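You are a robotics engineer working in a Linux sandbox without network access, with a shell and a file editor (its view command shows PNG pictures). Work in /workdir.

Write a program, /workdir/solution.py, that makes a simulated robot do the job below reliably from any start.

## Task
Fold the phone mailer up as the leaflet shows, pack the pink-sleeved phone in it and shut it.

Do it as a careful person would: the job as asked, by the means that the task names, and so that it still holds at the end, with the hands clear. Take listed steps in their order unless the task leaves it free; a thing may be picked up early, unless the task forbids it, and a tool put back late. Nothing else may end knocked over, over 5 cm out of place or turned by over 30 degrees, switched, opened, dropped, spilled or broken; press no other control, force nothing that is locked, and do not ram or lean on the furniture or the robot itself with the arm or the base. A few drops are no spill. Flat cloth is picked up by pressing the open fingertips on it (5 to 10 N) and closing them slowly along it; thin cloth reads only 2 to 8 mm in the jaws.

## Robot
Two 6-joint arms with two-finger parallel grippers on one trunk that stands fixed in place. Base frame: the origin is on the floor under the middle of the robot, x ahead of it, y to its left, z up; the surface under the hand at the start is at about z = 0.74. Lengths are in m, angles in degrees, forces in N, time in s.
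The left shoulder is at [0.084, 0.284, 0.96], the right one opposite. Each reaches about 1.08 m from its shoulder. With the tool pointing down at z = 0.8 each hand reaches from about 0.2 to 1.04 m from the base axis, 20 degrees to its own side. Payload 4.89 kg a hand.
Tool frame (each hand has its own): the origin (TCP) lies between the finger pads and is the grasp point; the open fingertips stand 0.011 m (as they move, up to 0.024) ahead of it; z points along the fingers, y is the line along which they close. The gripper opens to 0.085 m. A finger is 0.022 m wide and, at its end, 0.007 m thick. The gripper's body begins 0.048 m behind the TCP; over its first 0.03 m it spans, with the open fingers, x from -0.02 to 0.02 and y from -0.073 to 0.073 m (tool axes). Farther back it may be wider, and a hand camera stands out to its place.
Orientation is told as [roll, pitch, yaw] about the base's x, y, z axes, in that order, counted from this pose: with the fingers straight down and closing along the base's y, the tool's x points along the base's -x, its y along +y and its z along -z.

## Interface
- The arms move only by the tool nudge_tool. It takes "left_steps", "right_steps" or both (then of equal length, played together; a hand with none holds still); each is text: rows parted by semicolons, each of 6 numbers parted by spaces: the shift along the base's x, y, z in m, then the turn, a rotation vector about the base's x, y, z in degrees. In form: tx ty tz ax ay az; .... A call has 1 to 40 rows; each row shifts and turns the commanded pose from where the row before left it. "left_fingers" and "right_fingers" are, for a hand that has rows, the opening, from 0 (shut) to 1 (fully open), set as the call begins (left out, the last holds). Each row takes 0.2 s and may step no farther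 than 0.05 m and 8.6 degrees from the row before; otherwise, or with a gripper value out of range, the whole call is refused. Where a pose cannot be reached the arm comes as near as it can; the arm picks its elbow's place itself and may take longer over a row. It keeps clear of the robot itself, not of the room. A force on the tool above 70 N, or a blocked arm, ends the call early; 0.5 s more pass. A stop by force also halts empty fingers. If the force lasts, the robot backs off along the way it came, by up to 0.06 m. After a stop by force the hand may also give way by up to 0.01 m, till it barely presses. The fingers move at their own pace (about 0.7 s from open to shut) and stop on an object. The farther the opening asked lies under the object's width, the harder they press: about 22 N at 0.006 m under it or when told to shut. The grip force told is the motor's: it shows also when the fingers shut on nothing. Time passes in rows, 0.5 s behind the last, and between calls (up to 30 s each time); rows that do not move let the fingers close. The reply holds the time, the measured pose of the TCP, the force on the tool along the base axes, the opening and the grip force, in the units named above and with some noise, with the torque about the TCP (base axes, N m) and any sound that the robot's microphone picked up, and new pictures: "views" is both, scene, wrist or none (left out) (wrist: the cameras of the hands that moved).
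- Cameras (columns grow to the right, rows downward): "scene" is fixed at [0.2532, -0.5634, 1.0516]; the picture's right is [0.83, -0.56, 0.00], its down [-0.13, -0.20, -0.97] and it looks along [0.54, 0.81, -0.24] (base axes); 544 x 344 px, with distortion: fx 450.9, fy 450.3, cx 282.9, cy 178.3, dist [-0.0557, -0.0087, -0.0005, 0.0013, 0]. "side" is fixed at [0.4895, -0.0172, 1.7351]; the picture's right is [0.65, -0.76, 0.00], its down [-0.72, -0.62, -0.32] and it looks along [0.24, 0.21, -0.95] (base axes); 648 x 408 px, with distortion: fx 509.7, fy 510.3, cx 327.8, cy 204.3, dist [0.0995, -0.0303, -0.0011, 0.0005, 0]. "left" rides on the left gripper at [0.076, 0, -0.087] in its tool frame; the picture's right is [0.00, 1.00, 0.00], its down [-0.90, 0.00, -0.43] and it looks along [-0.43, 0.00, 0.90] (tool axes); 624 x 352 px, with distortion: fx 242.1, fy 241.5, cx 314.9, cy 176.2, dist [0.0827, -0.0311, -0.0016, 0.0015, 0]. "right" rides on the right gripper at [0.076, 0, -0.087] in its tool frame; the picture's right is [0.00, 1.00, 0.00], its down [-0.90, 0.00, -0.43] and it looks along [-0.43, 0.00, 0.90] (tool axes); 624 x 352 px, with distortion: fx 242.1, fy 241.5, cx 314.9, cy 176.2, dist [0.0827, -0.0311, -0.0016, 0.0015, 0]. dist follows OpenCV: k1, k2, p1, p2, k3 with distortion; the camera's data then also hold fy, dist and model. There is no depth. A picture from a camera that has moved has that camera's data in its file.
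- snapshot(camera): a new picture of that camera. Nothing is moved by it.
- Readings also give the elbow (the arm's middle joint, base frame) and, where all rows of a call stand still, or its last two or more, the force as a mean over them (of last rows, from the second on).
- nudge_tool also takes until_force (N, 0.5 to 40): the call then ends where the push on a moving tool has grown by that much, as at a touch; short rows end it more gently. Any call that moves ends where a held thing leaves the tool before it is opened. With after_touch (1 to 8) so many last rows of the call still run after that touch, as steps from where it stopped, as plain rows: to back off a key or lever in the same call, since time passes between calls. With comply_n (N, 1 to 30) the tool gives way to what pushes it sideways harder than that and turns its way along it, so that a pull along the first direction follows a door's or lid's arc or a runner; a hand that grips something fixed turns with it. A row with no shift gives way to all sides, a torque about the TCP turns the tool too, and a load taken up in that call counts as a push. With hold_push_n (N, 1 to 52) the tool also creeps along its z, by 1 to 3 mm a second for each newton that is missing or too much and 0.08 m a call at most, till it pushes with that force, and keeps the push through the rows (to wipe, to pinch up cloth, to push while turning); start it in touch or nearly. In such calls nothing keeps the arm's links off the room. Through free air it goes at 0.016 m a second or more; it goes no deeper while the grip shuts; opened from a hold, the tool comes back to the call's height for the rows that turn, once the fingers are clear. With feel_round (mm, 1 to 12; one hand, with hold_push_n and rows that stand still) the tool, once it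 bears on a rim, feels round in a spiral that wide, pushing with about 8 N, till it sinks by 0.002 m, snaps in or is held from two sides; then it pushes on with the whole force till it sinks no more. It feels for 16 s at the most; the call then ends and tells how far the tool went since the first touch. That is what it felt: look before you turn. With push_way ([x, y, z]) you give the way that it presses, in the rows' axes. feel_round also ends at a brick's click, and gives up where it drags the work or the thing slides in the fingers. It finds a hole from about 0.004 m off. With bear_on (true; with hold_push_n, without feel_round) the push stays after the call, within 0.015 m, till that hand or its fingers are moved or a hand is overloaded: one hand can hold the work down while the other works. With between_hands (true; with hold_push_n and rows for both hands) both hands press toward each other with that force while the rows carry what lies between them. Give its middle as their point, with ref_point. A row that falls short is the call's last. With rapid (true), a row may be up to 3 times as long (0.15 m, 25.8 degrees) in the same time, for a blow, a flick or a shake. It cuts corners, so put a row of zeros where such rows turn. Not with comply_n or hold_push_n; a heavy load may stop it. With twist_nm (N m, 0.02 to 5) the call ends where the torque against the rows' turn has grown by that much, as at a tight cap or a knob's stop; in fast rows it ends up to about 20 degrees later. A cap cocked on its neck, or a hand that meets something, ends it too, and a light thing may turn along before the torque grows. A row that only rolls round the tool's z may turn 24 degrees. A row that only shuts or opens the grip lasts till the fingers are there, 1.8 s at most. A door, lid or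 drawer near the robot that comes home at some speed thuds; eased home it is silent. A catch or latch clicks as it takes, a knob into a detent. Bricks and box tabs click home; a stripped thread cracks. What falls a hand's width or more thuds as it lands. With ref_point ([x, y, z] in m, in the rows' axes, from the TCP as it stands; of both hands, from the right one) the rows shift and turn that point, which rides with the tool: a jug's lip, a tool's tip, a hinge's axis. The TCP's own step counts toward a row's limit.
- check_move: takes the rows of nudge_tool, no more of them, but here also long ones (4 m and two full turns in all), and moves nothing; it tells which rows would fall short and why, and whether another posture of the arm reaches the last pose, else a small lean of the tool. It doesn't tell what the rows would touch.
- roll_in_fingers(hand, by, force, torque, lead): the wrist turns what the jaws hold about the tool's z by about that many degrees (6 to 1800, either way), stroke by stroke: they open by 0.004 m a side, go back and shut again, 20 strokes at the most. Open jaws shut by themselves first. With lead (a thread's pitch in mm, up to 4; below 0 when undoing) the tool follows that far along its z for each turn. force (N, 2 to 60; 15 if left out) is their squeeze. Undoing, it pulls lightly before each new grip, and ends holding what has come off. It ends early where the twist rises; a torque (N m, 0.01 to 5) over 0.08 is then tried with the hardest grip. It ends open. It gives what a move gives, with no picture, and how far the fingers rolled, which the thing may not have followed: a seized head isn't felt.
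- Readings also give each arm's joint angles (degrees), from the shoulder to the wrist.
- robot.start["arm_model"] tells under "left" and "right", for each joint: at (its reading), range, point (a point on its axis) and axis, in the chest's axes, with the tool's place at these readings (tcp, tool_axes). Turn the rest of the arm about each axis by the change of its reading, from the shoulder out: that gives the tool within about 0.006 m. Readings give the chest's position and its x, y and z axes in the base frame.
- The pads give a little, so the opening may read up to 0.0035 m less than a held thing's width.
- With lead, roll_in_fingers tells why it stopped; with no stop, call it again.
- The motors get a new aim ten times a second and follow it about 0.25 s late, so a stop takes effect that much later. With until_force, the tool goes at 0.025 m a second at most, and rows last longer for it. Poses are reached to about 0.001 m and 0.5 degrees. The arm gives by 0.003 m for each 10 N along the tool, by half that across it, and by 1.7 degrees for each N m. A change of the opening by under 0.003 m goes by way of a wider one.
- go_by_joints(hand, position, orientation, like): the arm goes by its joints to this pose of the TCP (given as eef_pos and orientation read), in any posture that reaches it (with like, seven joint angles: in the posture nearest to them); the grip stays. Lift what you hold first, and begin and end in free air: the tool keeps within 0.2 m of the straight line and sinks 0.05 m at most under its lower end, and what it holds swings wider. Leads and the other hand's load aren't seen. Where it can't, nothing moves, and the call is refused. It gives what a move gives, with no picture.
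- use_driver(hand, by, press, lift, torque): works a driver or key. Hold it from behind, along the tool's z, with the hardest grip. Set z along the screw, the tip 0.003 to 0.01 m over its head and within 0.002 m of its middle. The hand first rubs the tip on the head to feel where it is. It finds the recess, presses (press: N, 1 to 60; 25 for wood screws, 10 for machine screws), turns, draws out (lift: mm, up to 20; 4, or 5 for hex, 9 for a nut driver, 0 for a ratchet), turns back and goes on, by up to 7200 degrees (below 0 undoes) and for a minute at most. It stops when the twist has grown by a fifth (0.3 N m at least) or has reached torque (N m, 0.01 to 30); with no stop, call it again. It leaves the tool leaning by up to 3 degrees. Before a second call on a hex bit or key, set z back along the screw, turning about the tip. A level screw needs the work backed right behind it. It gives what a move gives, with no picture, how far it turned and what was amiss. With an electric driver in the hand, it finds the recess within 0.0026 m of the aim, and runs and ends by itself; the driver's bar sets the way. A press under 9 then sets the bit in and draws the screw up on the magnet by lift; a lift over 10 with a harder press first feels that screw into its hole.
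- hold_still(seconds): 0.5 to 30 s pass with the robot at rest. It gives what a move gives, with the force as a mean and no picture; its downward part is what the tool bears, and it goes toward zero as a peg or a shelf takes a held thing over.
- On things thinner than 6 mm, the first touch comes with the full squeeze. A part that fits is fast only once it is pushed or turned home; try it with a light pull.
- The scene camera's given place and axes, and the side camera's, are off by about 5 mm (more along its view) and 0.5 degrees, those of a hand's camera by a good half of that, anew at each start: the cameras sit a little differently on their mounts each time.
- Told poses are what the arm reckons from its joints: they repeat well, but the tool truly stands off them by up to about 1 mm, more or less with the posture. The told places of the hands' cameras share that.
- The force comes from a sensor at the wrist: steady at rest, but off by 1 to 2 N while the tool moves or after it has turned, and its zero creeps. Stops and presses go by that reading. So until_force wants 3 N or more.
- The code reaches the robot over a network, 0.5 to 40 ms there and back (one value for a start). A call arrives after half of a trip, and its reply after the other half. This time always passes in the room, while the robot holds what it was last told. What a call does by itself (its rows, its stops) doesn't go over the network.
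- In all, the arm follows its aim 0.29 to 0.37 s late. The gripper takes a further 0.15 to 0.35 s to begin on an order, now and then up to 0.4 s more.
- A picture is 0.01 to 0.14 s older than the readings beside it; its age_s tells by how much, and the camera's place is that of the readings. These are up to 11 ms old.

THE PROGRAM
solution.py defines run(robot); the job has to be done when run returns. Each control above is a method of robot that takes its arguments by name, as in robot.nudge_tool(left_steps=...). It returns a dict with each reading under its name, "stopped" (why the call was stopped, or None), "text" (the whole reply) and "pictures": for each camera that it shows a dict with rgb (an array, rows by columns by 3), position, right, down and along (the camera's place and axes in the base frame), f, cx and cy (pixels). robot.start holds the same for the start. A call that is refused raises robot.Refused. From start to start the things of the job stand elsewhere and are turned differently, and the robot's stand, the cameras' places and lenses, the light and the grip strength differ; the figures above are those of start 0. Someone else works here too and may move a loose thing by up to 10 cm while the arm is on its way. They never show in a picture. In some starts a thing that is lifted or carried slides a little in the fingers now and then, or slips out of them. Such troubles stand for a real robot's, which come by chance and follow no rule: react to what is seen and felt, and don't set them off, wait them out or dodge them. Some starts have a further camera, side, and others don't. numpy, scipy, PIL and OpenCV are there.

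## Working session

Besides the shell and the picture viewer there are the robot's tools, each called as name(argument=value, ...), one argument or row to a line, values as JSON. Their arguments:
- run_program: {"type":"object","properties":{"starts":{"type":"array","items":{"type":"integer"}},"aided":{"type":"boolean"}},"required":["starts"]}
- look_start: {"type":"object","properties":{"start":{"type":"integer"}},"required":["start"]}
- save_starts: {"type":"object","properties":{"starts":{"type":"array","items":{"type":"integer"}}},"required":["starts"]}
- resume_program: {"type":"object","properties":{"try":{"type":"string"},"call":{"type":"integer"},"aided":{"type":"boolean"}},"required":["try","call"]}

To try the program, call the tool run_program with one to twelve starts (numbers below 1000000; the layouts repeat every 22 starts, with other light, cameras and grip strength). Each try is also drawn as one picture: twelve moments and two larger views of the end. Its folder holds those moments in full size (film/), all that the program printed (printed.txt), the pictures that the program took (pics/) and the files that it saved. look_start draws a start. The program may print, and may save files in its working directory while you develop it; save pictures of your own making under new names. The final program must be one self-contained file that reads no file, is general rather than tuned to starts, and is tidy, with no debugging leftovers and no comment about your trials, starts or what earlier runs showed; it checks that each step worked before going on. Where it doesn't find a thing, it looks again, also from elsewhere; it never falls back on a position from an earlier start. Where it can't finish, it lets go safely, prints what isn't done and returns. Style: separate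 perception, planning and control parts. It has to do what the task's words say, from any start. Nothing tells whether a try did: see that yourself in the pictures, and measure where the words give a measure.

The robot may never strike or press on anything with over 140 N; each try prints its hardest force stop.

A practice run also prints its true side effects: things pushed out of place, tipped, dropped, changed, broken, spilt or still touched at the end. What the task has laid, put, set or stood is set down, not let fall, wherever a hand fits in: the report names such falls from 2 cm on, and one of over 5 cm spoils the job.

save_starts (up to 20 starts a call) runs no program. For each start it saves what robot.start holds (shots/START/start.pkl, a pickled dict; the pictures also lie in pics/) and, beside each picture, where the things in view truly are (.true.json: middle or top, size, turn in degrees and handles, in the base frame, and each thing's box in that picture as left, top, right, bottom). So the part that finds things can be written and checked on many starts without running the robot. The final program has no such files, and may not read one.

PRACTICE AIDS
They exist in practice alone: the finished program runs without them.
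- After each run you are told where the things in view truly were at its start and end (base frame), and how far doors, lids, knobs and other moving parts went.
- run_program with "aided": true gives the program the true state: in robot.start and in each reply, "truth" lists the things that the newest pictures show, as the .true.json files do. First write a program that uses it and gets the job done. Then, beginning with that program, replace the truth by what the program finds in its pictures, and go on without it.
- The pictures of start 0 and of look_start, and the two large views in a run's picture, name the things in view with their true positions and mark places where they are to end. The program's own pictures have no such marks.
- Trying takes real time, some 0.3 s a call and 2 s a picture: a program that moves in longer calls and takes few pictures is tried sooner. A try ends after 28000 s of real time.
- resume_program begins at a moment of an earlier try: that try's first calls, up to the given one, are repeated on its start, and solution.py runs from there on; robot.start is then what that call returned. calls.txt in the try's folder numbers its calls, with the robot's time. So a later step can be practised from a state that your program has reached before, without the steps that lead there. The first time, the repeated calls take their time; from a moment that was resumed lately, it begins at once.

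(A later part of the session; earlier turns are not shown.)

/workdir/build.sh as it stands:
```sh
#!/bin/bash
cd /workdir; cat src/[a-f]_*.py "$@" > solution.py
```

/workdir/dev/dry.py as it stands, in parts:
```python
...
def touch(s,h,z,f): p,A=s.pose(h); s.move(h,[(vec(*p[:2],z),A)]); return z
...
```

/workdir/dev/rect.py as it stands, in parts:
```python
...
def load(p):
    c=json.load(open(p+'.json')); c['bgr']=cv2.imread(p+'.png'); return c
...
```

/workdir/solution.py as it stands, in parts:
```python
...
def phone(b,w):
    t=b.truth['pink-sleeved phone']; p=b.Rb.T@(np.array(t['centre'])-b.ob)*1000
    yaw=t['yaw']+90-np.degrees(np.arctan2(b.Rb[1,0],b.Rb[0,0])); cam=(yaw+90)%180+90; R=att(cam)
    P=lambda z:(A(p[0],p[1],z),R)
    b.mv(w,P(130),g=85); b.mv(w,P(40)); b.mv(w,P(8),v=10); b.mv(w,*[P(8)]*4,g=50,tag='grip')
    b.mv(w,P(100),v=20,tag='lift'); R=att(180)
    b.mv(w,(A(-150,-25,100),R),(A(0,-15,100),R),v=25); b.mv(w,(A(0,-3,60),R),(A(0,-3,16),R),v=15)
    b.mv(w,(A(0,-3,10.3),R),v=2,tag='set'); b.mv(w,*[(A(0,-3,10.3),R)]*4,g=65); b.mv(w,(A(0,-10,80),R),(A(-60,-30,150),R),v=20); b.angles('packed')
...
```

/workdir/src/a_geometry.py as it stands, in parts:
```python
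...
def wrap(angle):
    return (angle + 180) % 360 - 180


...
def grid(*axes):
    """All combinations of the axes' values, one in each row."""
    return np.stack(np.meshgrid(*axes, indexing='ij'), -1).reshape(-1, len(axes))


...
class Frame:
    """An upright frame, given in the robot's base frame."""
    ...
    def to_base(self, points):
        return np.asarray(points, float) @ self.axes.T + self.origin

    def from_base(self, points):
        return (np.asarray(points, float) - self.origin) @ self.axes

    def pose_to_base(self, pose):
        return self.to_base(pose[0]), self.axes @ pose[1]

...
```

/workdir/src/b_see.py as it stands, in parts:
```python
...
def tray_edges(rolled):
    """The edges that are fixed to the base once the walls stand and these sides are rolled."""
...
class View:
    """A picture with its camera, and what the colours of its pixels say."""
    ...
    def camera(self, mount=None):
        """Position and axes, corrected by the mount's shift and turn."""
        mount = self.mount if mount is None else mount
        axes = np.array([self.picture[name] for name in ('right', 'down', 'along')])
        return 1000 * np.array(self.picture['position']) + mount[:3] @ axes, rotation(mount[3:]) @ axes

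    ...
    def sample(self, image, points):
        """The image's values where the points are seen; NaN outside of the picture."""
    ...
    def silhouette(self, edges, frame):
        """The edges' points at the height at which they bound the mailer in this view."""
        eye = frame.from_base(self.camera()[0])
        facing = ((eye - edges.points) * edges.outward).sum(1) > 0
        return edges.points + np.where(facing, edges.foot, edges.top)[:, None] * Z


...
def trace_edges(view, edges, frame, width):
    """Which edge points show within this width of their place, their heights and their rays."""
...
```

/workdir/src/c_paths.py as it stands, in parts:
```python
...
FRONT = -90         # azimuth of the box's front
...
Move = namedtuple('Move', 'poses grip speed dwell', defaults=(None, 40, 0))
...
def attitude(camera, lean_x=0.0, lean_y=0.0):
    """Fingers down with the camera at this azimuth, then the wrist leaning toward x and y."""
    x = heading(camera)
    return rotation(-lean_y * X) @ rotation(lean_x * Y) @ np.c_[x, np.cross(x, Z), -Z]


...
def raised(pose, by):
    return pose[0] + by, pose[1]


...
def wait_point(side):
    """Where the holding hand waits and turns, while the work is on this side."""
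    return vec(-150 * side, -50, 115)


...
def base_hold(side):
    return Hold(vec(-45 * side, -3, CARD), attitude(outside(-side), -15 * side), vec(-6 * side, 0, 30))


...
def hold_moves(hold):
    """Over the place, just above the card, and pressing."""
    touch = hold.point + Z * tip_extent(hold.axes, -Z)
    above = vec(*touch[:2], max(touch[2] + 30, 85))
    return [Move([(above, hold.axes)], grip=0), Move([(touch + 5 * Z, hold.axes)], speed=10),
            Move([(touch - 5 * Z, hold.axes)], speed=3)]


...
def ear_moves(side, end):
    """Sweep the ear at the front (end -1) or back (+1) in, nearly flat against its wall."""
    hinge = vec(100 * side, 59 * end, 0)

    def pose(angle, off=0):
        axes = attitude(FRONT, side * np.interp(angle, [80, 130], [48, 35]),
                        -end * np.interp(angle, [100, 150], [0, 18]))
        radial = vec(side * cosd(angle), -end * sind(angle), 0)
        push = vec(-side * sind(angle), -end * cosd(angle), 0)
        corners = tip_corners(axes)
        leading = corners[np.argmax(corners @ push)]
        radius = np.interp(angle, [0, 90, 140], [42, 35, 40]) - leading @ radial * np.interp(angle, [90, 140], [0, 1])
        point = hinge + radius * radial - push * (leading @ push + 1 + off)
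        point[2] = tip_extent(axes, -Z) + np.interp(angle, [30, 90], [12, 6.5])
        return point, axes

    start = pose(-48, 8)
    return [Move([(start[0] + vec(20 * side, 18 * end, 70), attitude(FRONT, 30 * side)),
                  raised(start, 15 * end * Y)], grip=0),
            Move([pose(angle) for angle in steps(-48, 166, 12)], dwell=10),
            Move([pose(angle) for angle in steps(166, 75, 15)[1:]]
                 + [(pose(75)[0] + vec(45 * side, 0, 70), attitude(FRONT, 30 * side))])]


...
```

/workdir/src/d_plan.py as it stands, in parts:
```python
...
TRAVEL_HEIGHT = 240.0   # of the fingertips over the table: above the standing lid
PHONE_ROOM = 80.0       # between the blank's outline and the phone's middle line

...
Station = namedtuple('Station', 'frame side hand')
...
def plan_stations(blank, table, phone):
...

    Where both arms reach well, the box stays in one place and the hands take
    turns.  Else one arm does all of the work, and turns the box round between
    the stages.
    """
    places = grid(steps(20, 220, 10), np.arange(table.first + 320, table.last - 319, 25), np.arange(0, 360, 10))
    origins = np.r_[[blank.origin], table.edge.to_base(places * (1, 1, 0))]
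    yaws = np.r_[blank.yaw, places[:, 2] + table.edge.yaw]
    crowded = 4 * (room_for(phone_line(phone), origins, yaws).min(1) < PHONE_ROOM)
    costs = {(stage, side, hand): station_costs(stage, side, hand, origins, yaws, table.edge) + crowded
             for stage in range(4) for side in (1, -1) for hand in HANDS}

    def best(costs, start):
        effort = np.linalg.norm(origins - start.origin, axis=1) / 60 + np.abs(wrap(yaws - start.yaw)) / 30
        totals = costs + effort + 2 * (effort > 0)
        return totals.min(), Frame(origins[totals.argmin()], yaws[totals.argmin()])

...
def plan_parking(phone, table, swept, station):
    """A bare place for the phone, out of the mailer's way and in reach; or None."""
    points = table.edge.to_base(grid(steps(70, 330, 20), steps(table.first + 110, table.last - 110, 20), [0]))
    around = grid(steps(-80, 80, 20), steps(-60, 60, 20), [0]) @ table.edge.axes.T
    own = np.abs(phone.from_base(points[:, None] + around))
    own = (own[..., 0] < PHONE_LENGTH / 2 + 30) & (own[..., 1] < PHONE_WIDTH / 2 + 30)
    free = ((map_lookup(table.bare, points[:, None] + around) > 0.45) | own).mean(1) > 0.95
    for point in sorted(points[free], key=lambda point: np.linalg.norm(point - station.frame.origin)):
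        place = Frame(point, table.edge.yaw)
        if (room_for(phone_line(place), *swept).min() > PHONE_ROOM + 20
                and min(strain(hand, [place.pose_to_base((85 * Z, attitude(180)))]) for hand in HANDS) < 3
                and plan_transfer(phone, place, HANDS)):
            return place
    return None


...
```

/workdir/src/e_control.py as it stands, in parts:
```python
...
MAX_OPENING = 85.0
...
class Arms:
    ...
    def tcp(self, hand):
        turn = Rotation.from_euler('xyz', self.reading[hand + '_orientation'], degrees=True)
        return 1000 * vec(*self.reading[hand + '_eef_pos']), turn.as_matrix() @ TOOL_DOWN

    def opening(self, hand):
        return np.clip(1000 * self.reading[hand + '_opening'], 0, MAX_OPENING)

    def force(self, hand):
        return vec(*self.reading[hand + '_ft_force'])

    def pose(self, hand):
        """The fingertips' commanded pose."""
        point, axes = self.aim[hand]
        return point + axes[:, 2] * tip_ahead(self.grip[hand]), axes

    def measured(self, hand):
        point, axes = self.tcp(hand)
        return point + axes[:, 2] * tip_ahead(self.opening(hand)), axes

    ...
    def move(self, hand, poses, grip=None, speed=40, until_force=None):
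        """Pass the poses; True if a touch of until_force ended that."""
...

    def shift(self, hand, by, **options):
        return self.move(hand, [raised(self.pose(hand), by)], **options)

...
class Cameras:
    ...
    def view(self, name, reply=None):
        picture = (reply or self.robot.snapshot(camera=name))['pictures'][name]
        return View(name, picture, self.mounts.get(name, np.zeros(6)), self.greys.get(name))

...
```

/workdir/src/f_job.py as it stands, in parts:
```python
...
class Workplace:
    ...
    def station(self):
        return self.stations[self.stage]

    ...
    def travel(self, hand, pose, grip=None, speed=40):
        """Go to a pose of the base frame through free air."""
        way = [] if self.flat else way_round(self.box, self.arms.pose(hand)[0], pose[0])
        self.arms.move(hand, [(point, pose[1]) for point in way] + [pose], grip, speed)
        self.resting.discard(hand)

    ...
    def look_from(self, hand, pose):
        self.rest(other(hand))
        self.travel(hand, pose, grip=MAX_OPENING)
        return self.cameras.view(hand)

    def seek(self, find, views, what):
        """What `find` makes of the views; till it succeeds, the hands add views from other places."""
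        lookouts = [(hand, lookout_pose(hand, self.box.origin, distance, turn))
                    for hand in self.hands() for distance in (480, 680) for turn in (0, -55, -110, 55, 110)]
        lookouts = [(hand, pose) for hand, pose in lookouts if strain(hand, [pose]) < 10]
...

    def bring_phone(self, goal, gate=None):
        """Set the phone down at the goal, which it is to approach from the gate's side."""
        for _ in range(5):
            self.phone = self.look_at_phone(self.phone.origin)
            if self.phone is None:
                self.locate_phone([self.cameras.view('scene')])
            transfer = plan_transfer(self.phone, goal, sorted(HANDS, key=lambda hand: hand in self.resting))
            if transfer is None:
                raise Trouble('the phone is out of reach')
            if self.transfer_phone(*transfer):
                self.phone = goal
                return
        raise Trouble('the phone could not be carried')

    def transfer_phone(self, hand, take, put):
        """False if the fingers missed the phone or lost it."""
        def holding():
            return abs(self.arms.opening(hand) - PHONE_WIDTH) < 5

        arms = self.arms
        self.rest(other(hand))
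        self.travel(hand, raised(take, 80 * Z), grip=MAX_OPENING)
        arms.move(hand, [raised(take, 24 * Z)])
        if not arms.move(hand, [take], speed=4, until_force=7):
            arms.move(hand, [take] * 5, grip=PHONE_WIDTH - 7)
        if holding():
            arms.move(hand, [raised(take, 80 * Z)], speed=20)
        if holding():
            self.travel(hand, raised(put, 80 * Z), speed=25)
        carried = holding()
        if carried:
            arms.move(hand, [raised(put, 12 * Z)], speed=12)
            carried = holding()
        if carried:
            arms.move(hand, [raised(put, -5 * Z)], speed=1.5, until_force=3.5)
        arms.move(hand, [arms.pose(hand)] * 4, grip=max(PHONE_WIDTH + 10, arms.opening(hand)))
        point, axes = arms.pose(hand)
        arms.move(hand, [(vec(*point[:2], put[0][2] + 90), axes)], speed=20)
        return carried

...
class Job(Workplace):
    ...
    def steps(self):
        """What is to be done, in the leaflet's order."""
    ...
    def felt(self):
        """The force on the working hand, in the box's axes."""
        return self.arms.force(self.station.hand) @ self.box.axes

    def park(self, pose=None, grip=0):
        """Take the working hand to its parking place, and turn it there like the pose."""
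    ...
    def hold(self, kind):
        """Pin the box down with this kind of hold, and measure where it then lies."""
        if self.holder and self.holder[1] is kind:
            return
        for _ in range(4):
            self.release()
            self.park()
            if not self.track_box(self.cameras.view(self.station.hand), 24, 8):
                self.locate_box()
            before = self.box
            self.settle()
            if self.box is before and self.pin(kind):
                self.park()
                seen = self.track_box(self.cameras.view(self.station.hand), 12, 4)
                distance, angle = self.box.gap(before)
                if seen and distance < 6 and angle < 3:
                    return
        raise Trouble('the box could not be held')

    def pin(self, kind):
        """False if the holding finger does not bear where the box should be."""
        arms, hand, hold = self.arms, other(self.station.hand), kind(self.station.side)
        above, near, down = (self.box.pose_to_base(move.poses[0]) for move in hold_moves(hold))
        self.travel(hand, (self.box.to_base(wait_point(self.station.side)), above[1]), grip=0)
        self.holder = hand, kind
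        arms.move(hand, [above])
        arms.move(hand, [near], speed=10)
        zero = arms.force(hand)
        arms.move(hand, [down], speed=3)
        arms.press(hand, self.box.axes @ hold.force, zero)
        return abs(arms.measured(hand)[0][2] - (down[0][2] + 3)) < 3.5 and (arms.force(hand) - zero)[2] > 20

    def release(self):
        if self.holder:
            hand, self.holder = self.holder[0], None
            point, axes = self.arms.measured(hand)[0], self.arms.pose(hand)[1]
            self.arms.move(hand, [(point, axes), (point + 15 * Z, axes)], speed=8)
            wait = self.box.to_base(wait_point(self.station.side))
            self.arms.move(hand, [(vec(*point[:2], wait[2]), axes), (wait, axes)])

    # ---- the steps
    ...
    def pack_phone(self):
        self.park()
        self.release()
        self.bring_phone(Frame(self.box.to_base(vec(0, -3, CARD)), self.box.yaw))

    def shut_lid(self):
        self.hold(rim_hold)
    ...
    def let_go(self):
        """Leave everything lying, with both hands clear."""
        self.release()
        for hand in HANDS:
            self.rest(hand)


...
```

```bash
cd /workdir; python3 - <<'E'
def sub(p,*pairs):
    s=open(p).read()
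    for a,b in pairs:
        assert s.count(a)==1,(p,a,s.count(a))
        s=s.replace(a,b)
    open(p,'w').write(s)
sub('src/c_paths.py',
("vec(-45 * side, -3, CARD)","vec(-35 * side, -7, CARD)"),
("above = vec(*touch[:2], max(touch[2] + 30, 85))","above = vec(touch[0], touch[1] - 28, max(touch[2] + 30, 85))"),
("""[Move([(start[0] + vec(20 * side, 18 * end, 70), attitude(FRONT, 30 * side)),
                  raised(start, 15 * end * Y)], grip=0),""","""[Move([raised(start, vec(65 * side, 18 * end, 58)), raised(start, 15 * end * Y)], grip=0),"""))
sub('src/d_plan.py',("PHONE_ROOM = 80.0 ","PHONE_ROOM = 66.0 "),("crowded = 4 *","crowded = 8 *"),
("sorted(points[free], key=lambda point: np.linalg.norm(point - station.frame.origin))","sorted(points[free], key=lambda point: np.linalg.norm([point - station.frame.origin, point - phone.origin]))"))
sub('src/e_control.py',('''    def shift(self, hand''','''    def steady(self, hand):
        """Let the hand come to rest in free air, and count its aim from where it then is."""
        self.move(hand, [self.pose(hand)] * 2)
        self.aim[hand] = self.tcp(hand)

    def shift(self, hand'''))
sub('src/f_job.py',
('''        self.travel(hand, pose, grip=MAX_OPENING)
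        return self.cameras.view(hand)
''','''        self.travel(hand, pose, grip=MAX_OPENING)
        return self.look(hand)

    def look(self, hand):
        self.arms.steady(hand)
        return self.cameras.view(hand)
'''),
('''    def bring_phone(self, goal, gate=None):
        """Set the phone down at the goal, which it is to approach from the gate's side."""''','''    def bring_phone(self, goal, above=80 * Z):
        """Set the phone down at the goal, coming from this point above it."""'''),
("self.transfer_phone(*transfer):","self.transfer_phone(*transfer, above):"),
("def transfer_phone(self, hand, take, put):","def transfer_phone(self, hand, take, put, above):"),
("self.travel(hand, raised(put, 80 * Z), speed=25)","self.travel(hand, raised(put, above), speed=25)"),
('''        point, axes = arms.pose(hand)
        arms.move(hand, [(vec(*point[:2], put[0][2] + 90), axes)], speed=20)
''','''        arms.move(hand, [raised(arms.pose(hand), 20 * Z), raised(arms.pose(hand), above)], speed=20)
'''),
("self.box.yaw))\n\n    def shut_lid","self.box.yaw), self.box.axes @ vec(0, -25, 80))\n\n    def shut_lid"),
("if not self.track_box(self.cameras.view(self.station.hand), 24, 8):","if not self.track_box(self.look(self.station.hand), 24, 8):"),
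("""                self.park()
                seen = self.track_box(self.cameras.view(self.station.hand), 12, 4)""","""                seen = self.track_box(self.cameras.view(self.station.hand), 12, 4)"""),
('''            hand, self.holder = self.holder[0], None
            point, axes = self.arms.measured(hand)[0], self.arms.pose(hand)[1]
            self.arms.move(hand, [(point, axes), (point + 15 * Z, axes)], speed=8)
            wait = self.box.to_base(wait_point(self.station.side))
            self.arms.move(hand, [(vec(*point[:2], wait[2]), axes), (wait, axes)])
''','''            (hand, kind), self.holder = self.holder, None
            above, axes = self.box.pose_to_base(hold_moves(kind(self.station.side))[0].poses[0])
            point = self.arms.measured(hand)[0]
            self.arms.move(hand, [(point, axes), (point + 12 * Z, axes)], speed=8)
            self.arms.move(hand, [(above, axes), (self.box.to_base(wait_point(self.station.side)), axes)])
'''),
("        self.holder = hand, kind\n","        arms.steady(hand)\n        self.holder = hand, kind\n"))
E
cat > src/z_dbg.py <<'E'


# ---------------------------------------------------------------- practice only
import base64, pickle, traceback
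np.set_printoptions(precision=1, suppress=True, linewidth=200)
STATE = None
STOP_AT = 99
VERBOSE = 0


class Spy:
    def __init__(s, robot):
        s.r, s.start, s.Refused, s.n, s.truth, s.fresh, s.old = robot, robot.start, robot.Refused, 0, {}, set(), {}
        s.note(robot.start)

    def note(s, rep):
        tr = rep.get('truth') or []
        s.fresh = {t['name'] for t in tr} if rep.get('pictures') else s.fresh
        s.truth.update({t['name']: t for t in tr})
        return rep

    def call(s, name, **a):
        s.n += 1
        rep = s.note(getattr(s.r, name)(**a))
        for l in rep['text'].split('\n'):
            if l.startswith('heard') or l.startswith('stopped') and 'until_force' not in a or 'short' in l:
                print('   !!%d' % s.n, l.replace('the commanded pose is now the measured one', '')[:90])
        return rep

    def nudge_tool(s, **a): return s.call('nudge_tool', **a)
    def hold_still(s, **a): return s.call('hold_still', **a)
    def snapshot(s, **a): return s.call('snapshot', **a)

    def frame(s):
        m = s.truth.get('phone mailer')
        if not m: return None
        L = {'front wall': (0, -59), 'back wall': (0, 59), 'left outer wall': (-103, 0), 'right outer wall': (103, 0)}
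        P = [(L[n[13:]], t['pivot'][:2]) for n, t in s.truth.items() if n[13:] in L and n in s.fresh] + [((0, 0), m['centre'][:2])]
        a = np.array([complex(*p[0]) for p in P]) / 1000; c = np.array([complex(*p[1]) for p in P])
        r = ((c - c.mean()) * np.conj(a - a.mean())).sum() + 1e-2 * np.exp(1j * np.radians(m['yaw'])); r /= abs(r); o = c.mean() - r * a.mean()
        return Frame((o.real * 1000, o.imag * 1000, 740), np.degrees(np.angle(r)))

    def angles(s, job):
        if not s.truth: return ''
        s.snapshot(camera='side' if 'side' in s.start['pictures'] else 'scene')
        ch = []
        for n in sorted(s.fresh):
            t = s.truth[n]
            if 'now' in t and abs(t['now'] - s.old.get(n, 0)) > 1.5:
                s.old[n] = t['now']; ch.append('%s=%.0f' % (''.join(w[0] for w in n[13:].split()).upper(), t['now']))
        return s.err(job) + ' ' + ' '.join(ch)

    def err(s, job):
        f = s.frame()
        return '' if f is None else 'err(%.1f %.1f %.1f)' % (*f.from_base(job.box.origin)[:2], wrap(job.box.yaw - f.yaw))


def fm(v): return '(' + ' '.join('%.1f' % x for x in v) + ')'


_fit = fit_edges
def fit_edges(*a):
    out = _fit(*a); fit_edges.n = out[1]
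    return out


class Debug(Job):
    def track_box(s, view, d, a):
        ok = super().track_box(view, d, a)
        if VERBOSE or not ok: print('   track%d' % s.spy.n, view.name[0], d, fit_edges.n, ok, s.spy.err(s))
        return ok

    def work(s, *moves):
        for m in moves:
            super().work(m)
            if VERBOSE > 1:
                h = s.station.hand
                print('     w%d' % s.spy.n, fm(s.box.from_base(s.arms.measured(h)[0])), 'F', fm(s.felt()), 'o%.1f' % s.arms.opening(h), s.spy.angles(s))

    def pin(s, kind):
        ok = super().pin(kind); h = s.holder[0]
        if VERBOSE or not ok: print('   pin', ok, fm(s.box.from_base(s.arms.measured(h)[0])), fm(s.arms.force(h) @ s.box.axes))
        return ok

    def drag(s, goal):
        if VERBOSE: print('   drag', fm(s.box.gap(goal)))
        return super().drag(goal)

    def carry(s, goal):
        if VERBOSE: print('   carry', fm(s.box.gap(goal)))
        return super().carry(goal)

    def transfer_phone(s, hand, take, put, above):
        t = s.spy.truth.get('pink-sleeved phone')
        ok = super().transfer_phone(hand, take, put, above)
        print('   phone', hand, ok, fm(s.phone.origin), t and fm([*(s.phone.origin[:2] - 1000 * vec(*t['centre'][:2])), (s.phone.yaw - t['yaw']) % 180 - 90]))
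        return ok


def run(robot):
    spy = Spy(robot); job = Debug(spy); job.spy = spy; first = 0
    if STATE:
        first, spy.n, spy.old, mine, arms, cams = pickle.loads(base64.b64decode(STATE))
        tables = mine.pop('table')
        mine['box'], mine['phone'] = (f and Frame(*f) for f in (mine['box'], mine['phone']))
        frames = {}
        mine['stations'] = mine['stations'] and [Station(frames.setdefault(k, Frame(*f)), a, b) for k, f, a, b in mine['stations']]
        mine['holder'] = mine['holder'] and (mine['holder'][0], globals()[mine['holder'][1]])
        job.table = tables and Table(Frame(*tables[0]), *tables[1:], None)
        job.__dict__.update(mine); job.arms.__dict__.update(arms); job.cameras.__dict__.update(cams)
    todo = job.steps(); states = {}
    try:
        for i, (name, f) in list(enumerate(todo))[first:STOP_AT]:
            fr = lambda f: f and (f.origin, f.yaw)
            mine = {k: v for k, v in job.__dict__.items() if k not in ('arms', 'cameras', 'views', 'spy')}
            mine.update(box=fr(job.box), phone=fr(job.phone), table=job.table and (fr(job.table.edge), job.table.first, job.table.last),
                        stations=job.stations and [(id(x.frame), fr(x.frame), x.side, x.hand) for x in job.stations], holder=job.holder and (job.holder[0], job.holder[1].__name__))
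            states[i] = spy.n, pickle.dumps((i, spy.n, spy.old, mine, {k: v for k, v in job.arms.__dict__.items() if k not in ('robot', 'reading')}, {k: v for k, v in job.cameras.__dict__.items() if k != 'robot'}))
            pickle.dump(states, open('states.pkl', 'wb'))
            n0 = spy.n; f()
            if i == 0: print('plan', *['%s%+d %s' % (x.hand[0], x.side, fm([*x.frame.origin[:2], x.frame.yaw])) for j, x in enumerate(job.stations) if j == 0 or x.frame is not job.stations[0].frame])
            if i == 2: print('calib', fit_edges.n, 'z %.1f' % job.box.origin[2], *[k[0] + fm(v) for k, v in job.cameras.mounts.items()])
            if spy.truth and 'other side' not in name: print('%d@%d' % (i, n0), name.split()[-2], name.split()[-1], spy.angles(job))
        print('DONE t=%.0f' % job.arms.reading['time_s'])
    except (Trouble, robot.Refused) as trouble:
        print('TROUBLE in step', i, '@%d' % n0, name, 'call', spy.n, ':', trouble, spy.angles(job))
    job.let_go()
E
cat > dbg.sh <<'E'
#!/bin/bash
# dbg.sh VERBOSE [STOP_AT [RUNDIR STEP]]
cd /workdir; python3 - "$@" <<'P'
import sys,pickle,base64,glob
a=sys.argv[1:]; s=open('src/z_dbg.py').read().replace('VERBOSE = 0','VERBOSE = '+a[0])
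if len(a)>1: s=s.replace('STOP_AT = 99','STOP_AT = '+a[1])
if len(a)>2:
    d=glob.glob('runs/%s*'%a[2])[0]; n,st=pickle.load(open(glob.glob(d+'/**/states.pkl',recursive=True)[0],'rb'))[int(a[3])]
    s=s.replace('STATE = None','STATE = %r'%base64.b64encode(st)); print('resume',d,'call',n)
open('tmp/z.py','w').write(s)
P
./build.sh tmp/z.py; python3 -c "import ast;ast.parse(open('solution.py').read())"
E
chmod +x dbg.sh; ./dbg.sh 1
(python3 dev/dry.py 9 1 7 4 5 > tmp/a.txt 2>&1 &  python3 dev/dry.py 6 8 11 21 > tmp/b.txt 2>&1; wait); cat tmp/a.txt tmp/b.txt
```

```text
   9 0 fold in the back ear {'l work wing-1': 5}
   9 1 fold in the back ear {'r work wing+1': 5}
   9 3 pack the phone {'l front': -3, 'l back': -1, 'l lid': 0}
   9 3 end {'l side-1': -3}
9 calls 273 t 557 drags 1 carries 0 tmax 475 low out 35 [-189.  102.]
   1 0 fold in the back ear {'r work wing+1': 5}
   1 1 fold in the back ear {'l work wing-1': 5}
   1 3 pack the phone {'l front': -3, 'l back': -1, 'l lid': 0}
   1 3 end {'r side+1': -3}
1 calls 286 t 575 drags 1 carries 0 tmax 411 low out 35 [-189.  102.]
   7 0 fold in the back ear {'r work wing+1': 5}
   7 1 fold in the back ear {'l work wing-1': 5}
   7 3 pack the phone {'l front': -3, 'l back': -1, 'l lid': 0}
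   7 3 end {'r side+1': -3}
7 calls 286 t 574 drags 3 carries 0 tmax 350 low out 35 [ 189. -102.]
   4 0 fold in the back ear {'l work wing-1': 5}
   4 1 fold in the back ear {'l work wing+1': 5}
   4 3 pack the phone {'l front': -4, 'l back': -2, 'l lid': 0}
   4 3 shut the lid {'arms': 14}
   4 3 end {'r side-1': -3}
4 calls 293 t 658 drags 1 carries 3 tmax 610 low out 35 [189. 102.]
   5 0 fold in the back ear {'l work wing-1': 5}
   5 1 fold in the back ear {'r work wing+1': 5}
   5 3 pack the phone {'l front': -3, 'l back': -1, 'l lid': 0}
   5 3 end {'l side-1': -3}
5 calls 280 t 568 drags 2 carries 0 tmax 395 low out 35 [-189. -102.]
   6 0 fold in the back ear {'r work wing-1': 5}
   6 1 fold in the back ear {'r work wing+1': 5}
   6 3 pack the phone {'r front': -3, 'r back': -1, 'r lid': 0}
   6 3 end {'l side-1': -3}
6 calls 318 t 682 drags 3 carries 3 tmax 603 low out 35 [189. 102.]
   8 0 fold in the back ear {'r work wing-1': 5}
   8 1 fold in the back ear {'r work wing+1': 5}
   8 2 roll and lock a side wall {'arms': 18}
   8 3 pack the phone {'r front': -3, 'r back': -1, 'r lid': 0}
   8 3 end {'l side-1': -3}
8 calls 318 t 673 drags 3 carries 3 tmax 522 low out 35 [-189.  102.]
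   11 0 fold in the back ear {'r work wing-1': 5}
   11 1 fold in the back ear {'r work wing+1': 5}
   11 3 pack the phone {'r front': -3, 'r back': -1, 'r lid': 0}
   11 3 end {'l side-1': -3}
11 calls 311 t 665 drags 2 carries 3 tmax 481 low out 35 [ 189. -102.]
Traceback (most recent call last):
  File "/workdir/dev/dry.py", line 93, in <module>
    f(); j.done.append(j.step)
    ~^^
  File "/workdir/dev/dry.py", line 71, in clear_the_way
    if room_for(phone_line(s.phone),*sw).min()<PHONE_ROOM: s.bring_phone(plan_parking(s.phone,s.table,sw,s.stations[-1]))
                                                           ~~~~~~~~~~~~~^^^^^^^^^^^^^^^^^^^^^^^^^^^^^^^^^^^^^^^^^^^^^^^^^
  File "<string>", line 1333, in bring_phone
  File "<string>", line 989, in plan_transfer
AttributeError: 'NoneType' object has no attribute 'origin'
```

run_program(
  starts=[9],
  aided=true,
)

```text
start 9: the program ran to its end; ended at 679 s after 362 calls; force stops 0; side effects: none; picture: runs/038_start9/film.png
truly, at the start (base frame, m): phone mailer middle [0.719, 0.025, 0.741], turned -92.0 degrees; pink-sleeved phone middle [0.719, 0.349, 0.75], turned 103.0 degrees; phone mailer inside top [0.723, 0.025, 0.743], turned -92.0 degrees; phone mailer right front ear middle [0.63, -0.097, 0.741], turned to -0.0 degrees (shut 90.0, open 0.0); phone mailer front wall middle [0.634, 0.029, 0.741], turned to 0.0 degrees (shut 90.0, open 0.0); phone mailer right outer wall middle [0.714, -0.105, 0.741], turned to -0.0 degrees (shut 90.0, open 0.0); phone mailer right wall top middle [0.712, -0.134, 0.741], turned to 0.0 degrees (shut 90.0, open 0.0); phone mailer right inner wall middle [0.711, -0.164, 0.741], turned to 0.0 degrees (shut 90.0, open 0.0); phone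 mailer right back ear middle [0.798, -0.104, 0.741], turned to 0.0 degrees (shut 90.0, open 0.0); phone mailer left front ear middle [0.64, 0.155, 0.741], turned to -0.0 degrees (shut 90.0, open 0.0); phone mailer left inner wall middle [0.727, 0.214, 0.741], turned to 0.0 degrees (shut 90.0, open 0.0); phone mailer back wall middle [0.805, 0.022, 0.741], turned to -0.0 degrees (shut 90.0, open 0.0); phone mailer left wall top middle [0.726, 0.185, 0.741], turned to 0.0 degrees (shut 90.0, open 0.0); phone mailer left outer wall middle [0.725, 0.155, 0.741], turned to -0.0 degrees (shut 90.0, open 0.0); phone mailer right lid wing middle [0.885, -0.093, 0.741], turned to 0.0 degrees (shut 90.0, open 0.0); phone mailer left back ear middle [0.809, 0.147, 0.741], turned to 0.0 degrees (shut 90.0, open 0.0)
truly, at the end (base frame, m): phone mailer middle [0.665, 0.023, 0.741], turned -90.0 degrees; pink-sleeved phone middle [0.719, 0.349, 0.75], turned 103.0 degrees; phone mailer inside top [0.669, 0.023, 0.743], turned -90.0 degrees; phone mailer left front ear middle [0.632, 0.123, 0.766], turned to 89.9 degrees (shut 90.0, open 0.0); phone mailer left wall top middle [0.665, 0.123, 0.795], turned to 87.6 degrees (shut 90.0, open 0.0); phone mailer front wall middle [0.607, 0.023, 0.768], turned to 91.0 degrees (shut 90.0, open 0.0); phone mailer left outer wall middle [0.665, 0.127, 0.768], turned to 89.5 degrees (shut 90.0, open 0.0); phone mailer left inner wall middle [0.665, 0.12, 0.769], turned to 91.6 degrees (shut 90.0, open 0.0); phone mailer right wall top middle [0.666, -0.077, 0.795], turned to 88.2 degrees (shut 90.0, open 0.0); phone mailer left lid wing middle [0.732, 0.112, 0.856], turned to 100.6 degrees (shut 90.0, open 0.0); phone mailer right outer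 wall middle [0.666, -0.08, 0.768], turned to 89.5 degrees (shut 90.0, open 0.0); phone mailer right inner wall middle [0.666, -0.073, 0.769], turned to 91.1 degrees (shut 90.0, open 0.0); phone mailer left back ear middle [0.698, 0.123, 0.767], turned to 89.6 degrees (shut 90.0, open 0.0); phone mailer right lid wing middle [0.751, -0.088, 0.848], turned to -0.3 degrees (shut 90.0, open 0.0); phone mailer lid middle [0.75, 0.024, 0.847], turned to -23.2 degrees (shut 90.0, open 0.0); phone mailer tuck flap middle [0.783, 0.024, 0.92], turned to -0.0 degrees (shut 90.0, open 0.0)
truly, parts that move: phone mailer right front ear turns from 90 (shut) to 0 (open) degrees: -0 at the start, -63 to 163.8 on the way, 89.5 at the end; phone mailer front wall turns from 90 (shut) to 0 (open) degrees: 0 at the start, 0 to 156 on the way, 91 at the end; phone mailer right outer wall turns from 90 (shut) to 0 (open) degrees: -0 at the start, -0.1 to 91.5 on the way, 89.5 at the end; phone mailer right wall top turns from 90 (shut) to 0 (open) degrees: 0 at the start, -0.4 to 97.7 on the way, 88.2 at the end; phone mailer right inner wall turns from 90 (shut) to 0 (open) degrees: 0 at the start, 0 to 109.2 on the way, 91.1 at the end; phone mailer right back ear turns from 90 (shut) to 0 (open) degrees: 0 at the start, -54.3 to 158.2 on the way, 89.5 at the end; phone mailer left front ear turns from 90 (shut) to 0 (open) degrees: -0 at the start, -63 to 164 on the way, 89.9 at the end; phone mailer left inner wall turns from 90 (shut) to 0 (open) degrees: 0 at the start, 0 to 108.7 on the way, 91.6 at the end
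   track4 l 40 [215] True err(3.4 -0.5 -0.1)
plan l-1 (658.2 18.9 270.9)
0@0 the phone err(3.4 -0.5 -0.1) 
1@8 make room err(3.4 -0.5 -0.1) 
   drag (60.5 3.3)
   track20 l 40 [181] True err(2.2 -0.0 0.1)
   drag (29.8 5.1)
   track31 l 40 [193] True err(3.6 -0.5 -0.1)
calib [196, 218, 214, 195, 210, 210, 208, 203] z 739.9 r(2.5 -3.8 -1.6 -0.0 0.4 -0.1) l(1.1 0.7 1.7 -0.3 -0.1 -0.0)
2@9 within reach err(0.8 -0.0 -0.2) 
   track72 l 24 [163] True err(0.4 0.1 -0.2)
   pin True (-0.9 -29.4 7.0) (3.2 -8.0 29.0)
   track81 l 12 [156] True err(0.3 0.1 -0.1)
3@68 back wall err(1.3 1.3 -1.3) BW=88 LBE=-28 L=-24 RBE=-30
   track104 l 24 [55] True err(0.3 -0.0 0.0)
   pin True (-4.2 14.0 4.3) (0.0 7.8 29.5)
   track113 l 12 [42] True err(0.2 -0.0 -0.2)
4@98 front wall err(0.2 0.2 0.0) FW=93 LFE=-35 RFE=-35
   track133 l 24 [87] True err(-0.3 0.0 -0.1)
   pin True (35.9 -6.7 5.2) (6.2 0.3 29.9)
   track142 l 12 [61] True err(-0.7 -0.4 -0.2)
5@127 front ear err(-0.3 -0.4 -0.3) FW=85 LFE=98
6@148 back ear err(0.1 -0.4 -0.2) BW=79 LBE=97
   track161 r 24 [71] True err(1.6 -0.3 -0.0)
   pin True (-35.7 -7.2 5.3) (-9.5 -2.5 31.2)
   track170 r 12 [56] True err(1.6 -0.4 -0.0)
8@157 front ear err(0.8 -0.4 -0.0) RFE=98
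9@176 back ear err(0.6 -0.4 -0.0) BW=77 L=-26 RBE=94
   !!208 stopped in row 3 (right hand): the held thing left the tool; 
   !!220 heard: click, click
10@182 side wall err(-0.4 -1.1 -0.2) BW=86 FW=90 RBE=90 RFE=90 RIW=91 ROW=90 RWT=88
   track230 l 24 [80] True err(-0.2 0.2 -0.1)
   pin True (35.3 -7.3 5.1) (7.1 -4.3 32.9)
   track239 l 12 [46] True err(-0.6 -0.3 -0.3)
   !!276 heard: click, click
12@226 side wall err(0.6 -0.5 -0.1) LBE=90 LFE=90 LIW=92 LOW=90 LWT=88
13@279 the lid err(0.5 -1.5 0.4) BW=88 LLW=101 L=-23
   track303 r 24 [45] True err(1.4 0.4 0.5)
   pin True (-34.8 -7.0 5.3) (-7.7 -0.2 32.7)
   track312 r 12 [22] False err(1.5 0.3 0.5)
   track318 r 24 [47] True err(1.6 0.6 0.4)
   pin True (-34.4 -7.5 5.2) (-8.1 -0.5 33.0)
   track327 r 12 [22] False err(1.5 0.6 0.4)
   track333 r 24 [44] True err(1.7 1.0 1.0)
   pin True (-35.3 -6.5 5.3) (-7.9 0.4 32.6)
   track342 r 12 [23] False err(1.8 0.6 1.0)
   track348 r 24 [48] True err(1.7 2.4 1.0)
   pin True (-34.9 -7.3 5.2) (-7.9 1.5 31.0)
   track357 r 12 [28] False err(1.6 2.5 0.9)
TROUBLE in step 15 @299 fold a wing of the lid call 357 : the box could not be held err(1.6 2.5 0.9)
```

```bash
cd /workdir; ls runs/038_start9 runs/038_start9/pics | tr '\n' ' ' | cut -c1-1500; python3 - <<'E'
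import cv2,numpy as np,glob
g=lambda n:cv2.imread([f for f in glob.glob('runs/038_start9/pics/%03d_*.png'%n)][0])
cv2.imwrite('tmp/v.png',np.vstack([np.hstack([g(104),g(142)]),np.hstack([g(230),g(239)]),np.hstack([g(303),g(312)])]))
E
```

```text
runs/038_start9: calls.txt film film.png pics printed.txt solution.py states.pkl  runs/038_start9/pics: 000_left.json 000_left.png 000_right.json 000_right.png 000_scene.json 000_scene.png 000_side.json 000_side.png 005_left.json 005_left.png 009_left.json 009_left.png 010_side.json 010_side.png 011_side.json 011_side.png 025_left.json 025_left.png 039_left.json 039_left.png 044_right.json 044_right.png 048_right.json 048_right.png 051_right.json 051_right.png 055_right.json 055_right.png 066_left.json 066_left.png 070_left.json 070_left.png 073_left.json 073_left.png 077_left.json 077_left.png 084_side.json 084_side.png 089_left.json 089_left.png 099_left.json 099_left.png 120_side.json 120_side.png 127_left.json 127_left.png 137_left.json 137_left.png 153_side.json 153_side.png 159_left.json 159_left.png 169_left.json 169_left.png 176_side.json 176_side.png 184_side.json 184_side.png 191_right.json 191_right.png 201_right.json 201_right.png 208_side.json 208_side.png 215_side.json 215_side.png 260_side.json 260_side.png 268_left.json 268_left.png 277_left.json 277_left.png 320_side.json 320_side.png 338_side.json 338_side.png 345_right.json 345_right.png 355_right.json 355_right.png 361_right.json 361_right.png 370_right.json 370_right.png 376_right.json 376_right.png 386_right.json 386_right.png 392_right.json 392_right.png 401_right.json 401_right.png 402_side.json 402_side.png Traceback (most recent call last):
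  File "<stdin>", line 3, in <module>
  File "<stdin>", line 2, in <lambda>
IndexError: list index out of range
```

View /workdir/tmp/v.png

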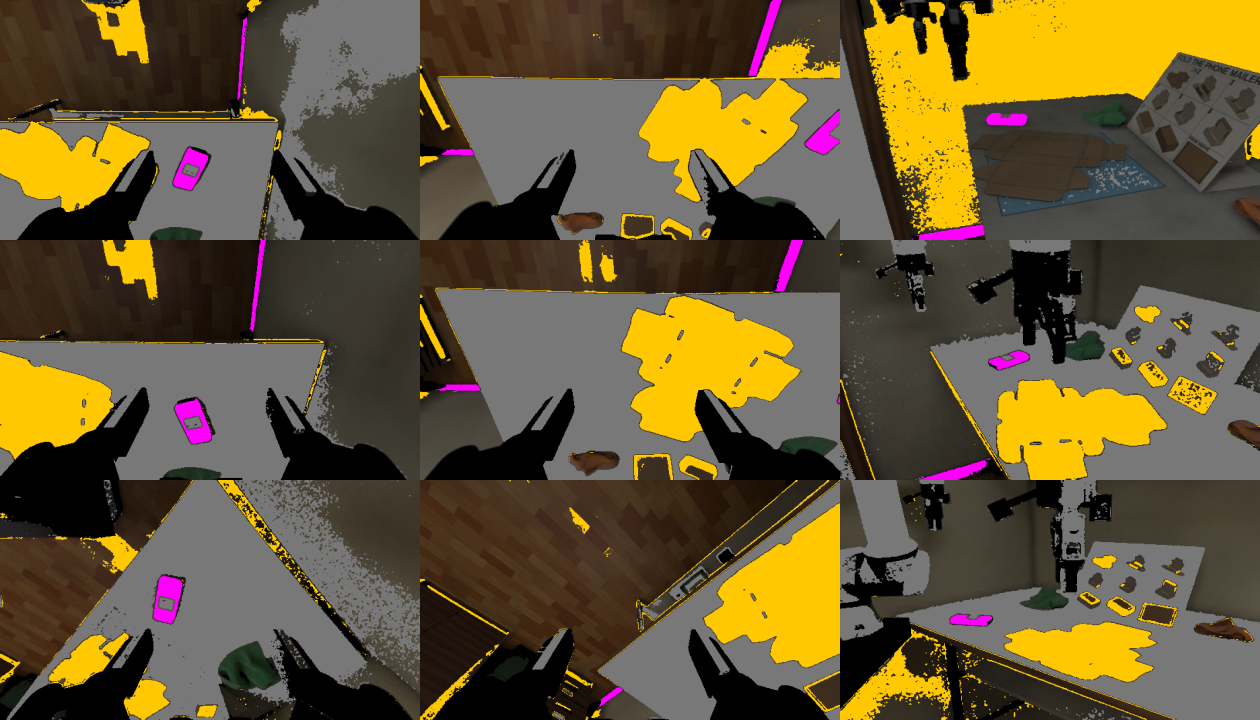

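```bash
cd /workdir; head -12 runs/038_start9/calls.txt | cut -c1-150; sed -n 298,304p runs/038_start9/calls.txt | cut -c1-150; cat > dev/tile.py <<'E'
import cv2,numpy as np,glob,sys
d=glob.glob('runs/%s*'%sys.argv[1])[0]; I=[]
for n in sys.argv[2:]:
    f=glob.glob(d+'/pics/%03d_*.png'%int(n))[0] if n.isdigit() else glob.glob(d+'/'+n)[0]
    im=cv2.resize(cv2.imread(f),(624,352)); cv2.putText(im,f.split('/')[-1],(4,16),0,.5,(0,255,255),1); I.append(im)
if len(I)%2 and len(I)>1: I.append(0*I[0])
cv2.imwrite('tmp/v.png',np.vstack([np.hstack(I[i:i+2]) for i in range(0,len(I),2)]))
E
python3 dev/tile.py 038 127 169 268 277 345 355
```

```text
1 5.4 s nudge_tool
2 8.2 s nudge_tool
3 9.2 s nudge_tool
4 9.2 s snapshot
5 11.8 s nudge_tool
6 12.8 s nudge_tool
7 12.8 s snapshot
8 15.0 s snapshot
9 15.0 s snapshot
10 18.5 s nudge_tool
11 19.9 s nudge_tool
12 23.0 s nudge_tool
298 603.2 s nudge_tool
299 604.9 s nudge_tool
300 607.9 s nudge_tool
301 609.0 s nudge_tool
302 610.0 s nudge_tool
303 610.0 s snapshot
304 613.2 s nudge_tool
```

View /workdir/tmp/v.png

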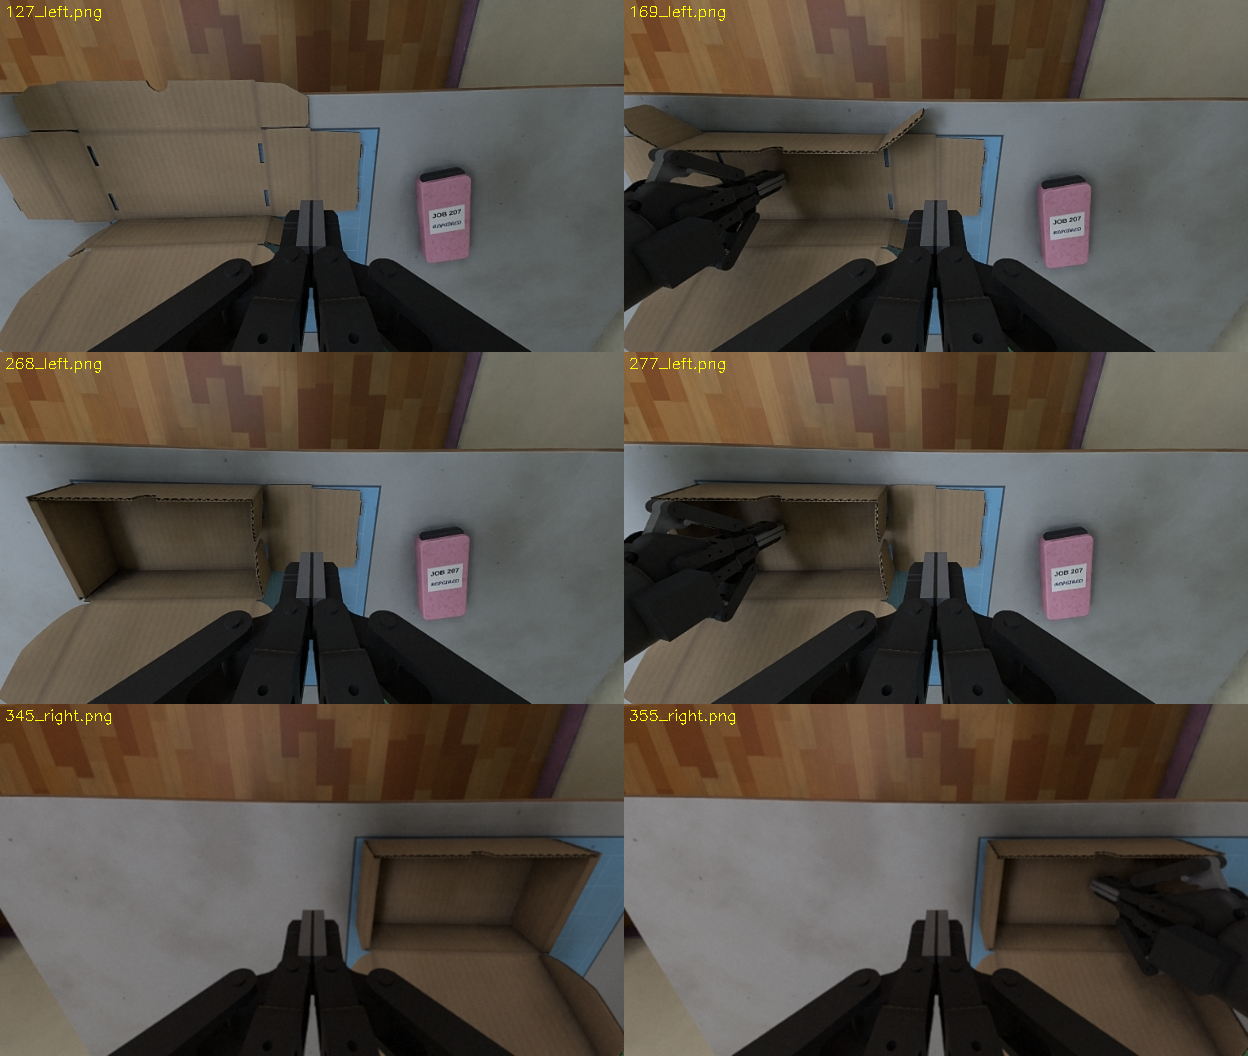

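```bash
cd /workdir; cat > dev/off.py <<'E'
import pickle,json,time,sys,glob
exec(''.join(open(f).read() for f in sorted(glob.glob('/workdir/src/[a-f]_*.py'))))
np.set_printoptions(precision=1,suppress=True,linewidth=200)
def rundir(r): return glob.glob('/workdir/runs/%s*'%r)[0]
def state(r,i):
    S=pickle.load(open(rundir(r)+'/states.pkl','rb')); _,n,old,mine,arms,cams=pickle.loads(S[i][1]); return Frame(*mine['box']),mine,cams
def load(r,n,cams):
    f=glob.glob(rundir(r)+'/pics/%03d_*.png'%n)[0]; name=f[:-4].split('_')[-1]
    p=json.load(open(f[:-4]+'.json')); p['rgb']=cv2.imread(f)[...,::-1]
    return View(name,p,cams['mounts'].get(name,np.zeros(6)),cams['greys'].get(name))
def pix(v,P):
    h,w=v.lit.shape; u,vv=np.meshgrid(np.arange(w),np.arange(h)); return np.c_[v.sample(u,P),v.sample(vv,P)]
def draw(v,edges,frame,scale=2):
    im=cv2.resize(np.ascontiguousarray(v.picture['rgb'][...,::-1]),None,fx=scale,fy=scale); im=cv2.convertScaleAbs(im,alpha=1.5)
    found,hs,rays=trace_edges(v,edges,frame,3); pos,ax=v.camera(); P=pix(v,frame.to_base(v.silhouette(edges,frame)))
    for p in P:
        if np.isfinite(p).all(): cv2.circle(im,tuple(((p+.5)*scale).astype(int)),1,(0,0,255),-1)
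    for p in pix(v,pos+rays@ax):
        if np.isfinite(p).all(): cv2.circle(im,tuple(((p+.5)*scale).astype(int)),1,(0,255,0),-1)
    return im
E
cat > tmp/t1.py <<'E'
exec(open('dev/off.py').read())
b,m,c=state('038',15); I=[]
for n in(345,355):
    v=load('038',n,c); E=tray_edges([1,-1]); f,k=fit_edges([v],E,b); print(k,b.from_base(f.origin),f.yaw-b.yaw)
    I.append(draw(v,E,f)[200:560,640:1248])
    P=f.to_base(grid([50,-50],np.arange(-72,-48,2.),[1])); print(np.round(v.sample(v.light,P),2).tolist()); print(np.round(v.sample(v.off_card,P).astype(float),2).tolist())
cv2.imwrite('tmp/v.png',np.hstack(I))
E
python3 tmp/t1.py | sed 's/\(0\.[0-9][0-9]\)[0-9]*/\1/g'
```

```text
[45] [0.8 1.2 0. ] 0.19
[0.49, 0.46, 0.46, 0.41, 0.31, 0.23, 0.37, 0.46, 0.50, 0.52, 0.52, 0.54, 0.52, 0.51, 0.5, 0.49, 0.43, 0.31, 0.34, 0.46, 0.50, 0.52, 0.55, 0.56]
[0.35, 0.36, 0.36, 0.39, 0.44, 0.43, 0.19, 0.07, 0.15, 0.16, 0.16, 0.17, 0.36, 0.37, 0.36, 0.37, 0.4, 0.42, 0.25, 0.06, 0.1, 0.13, 0.15, 0.15]
[23] [0.2 4.8 0. ] 0.09
[0.46, 0.43, 0.36, 0.25, 0.31, 0.43, 0.49, 0.50, 0.52, 0.55, 0.55, 0.56, 0.5, 0.46, 0.43, 0.33, 0.28, 0.38, 0.43, 0.49, 0.52, 0.56, 0.56, 0.57]
[0.37, 0.39, 0.43, 0.47, 0.3, 0.08, 0.09, 0.13, 0.14, 0.15, 0.15, 0.16, 0.37, 0.39, 0.4, 0.42, 0.31, 0.09, 0.07, 0.12, 0.12, 0.12, 0.1, 0.11]
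```

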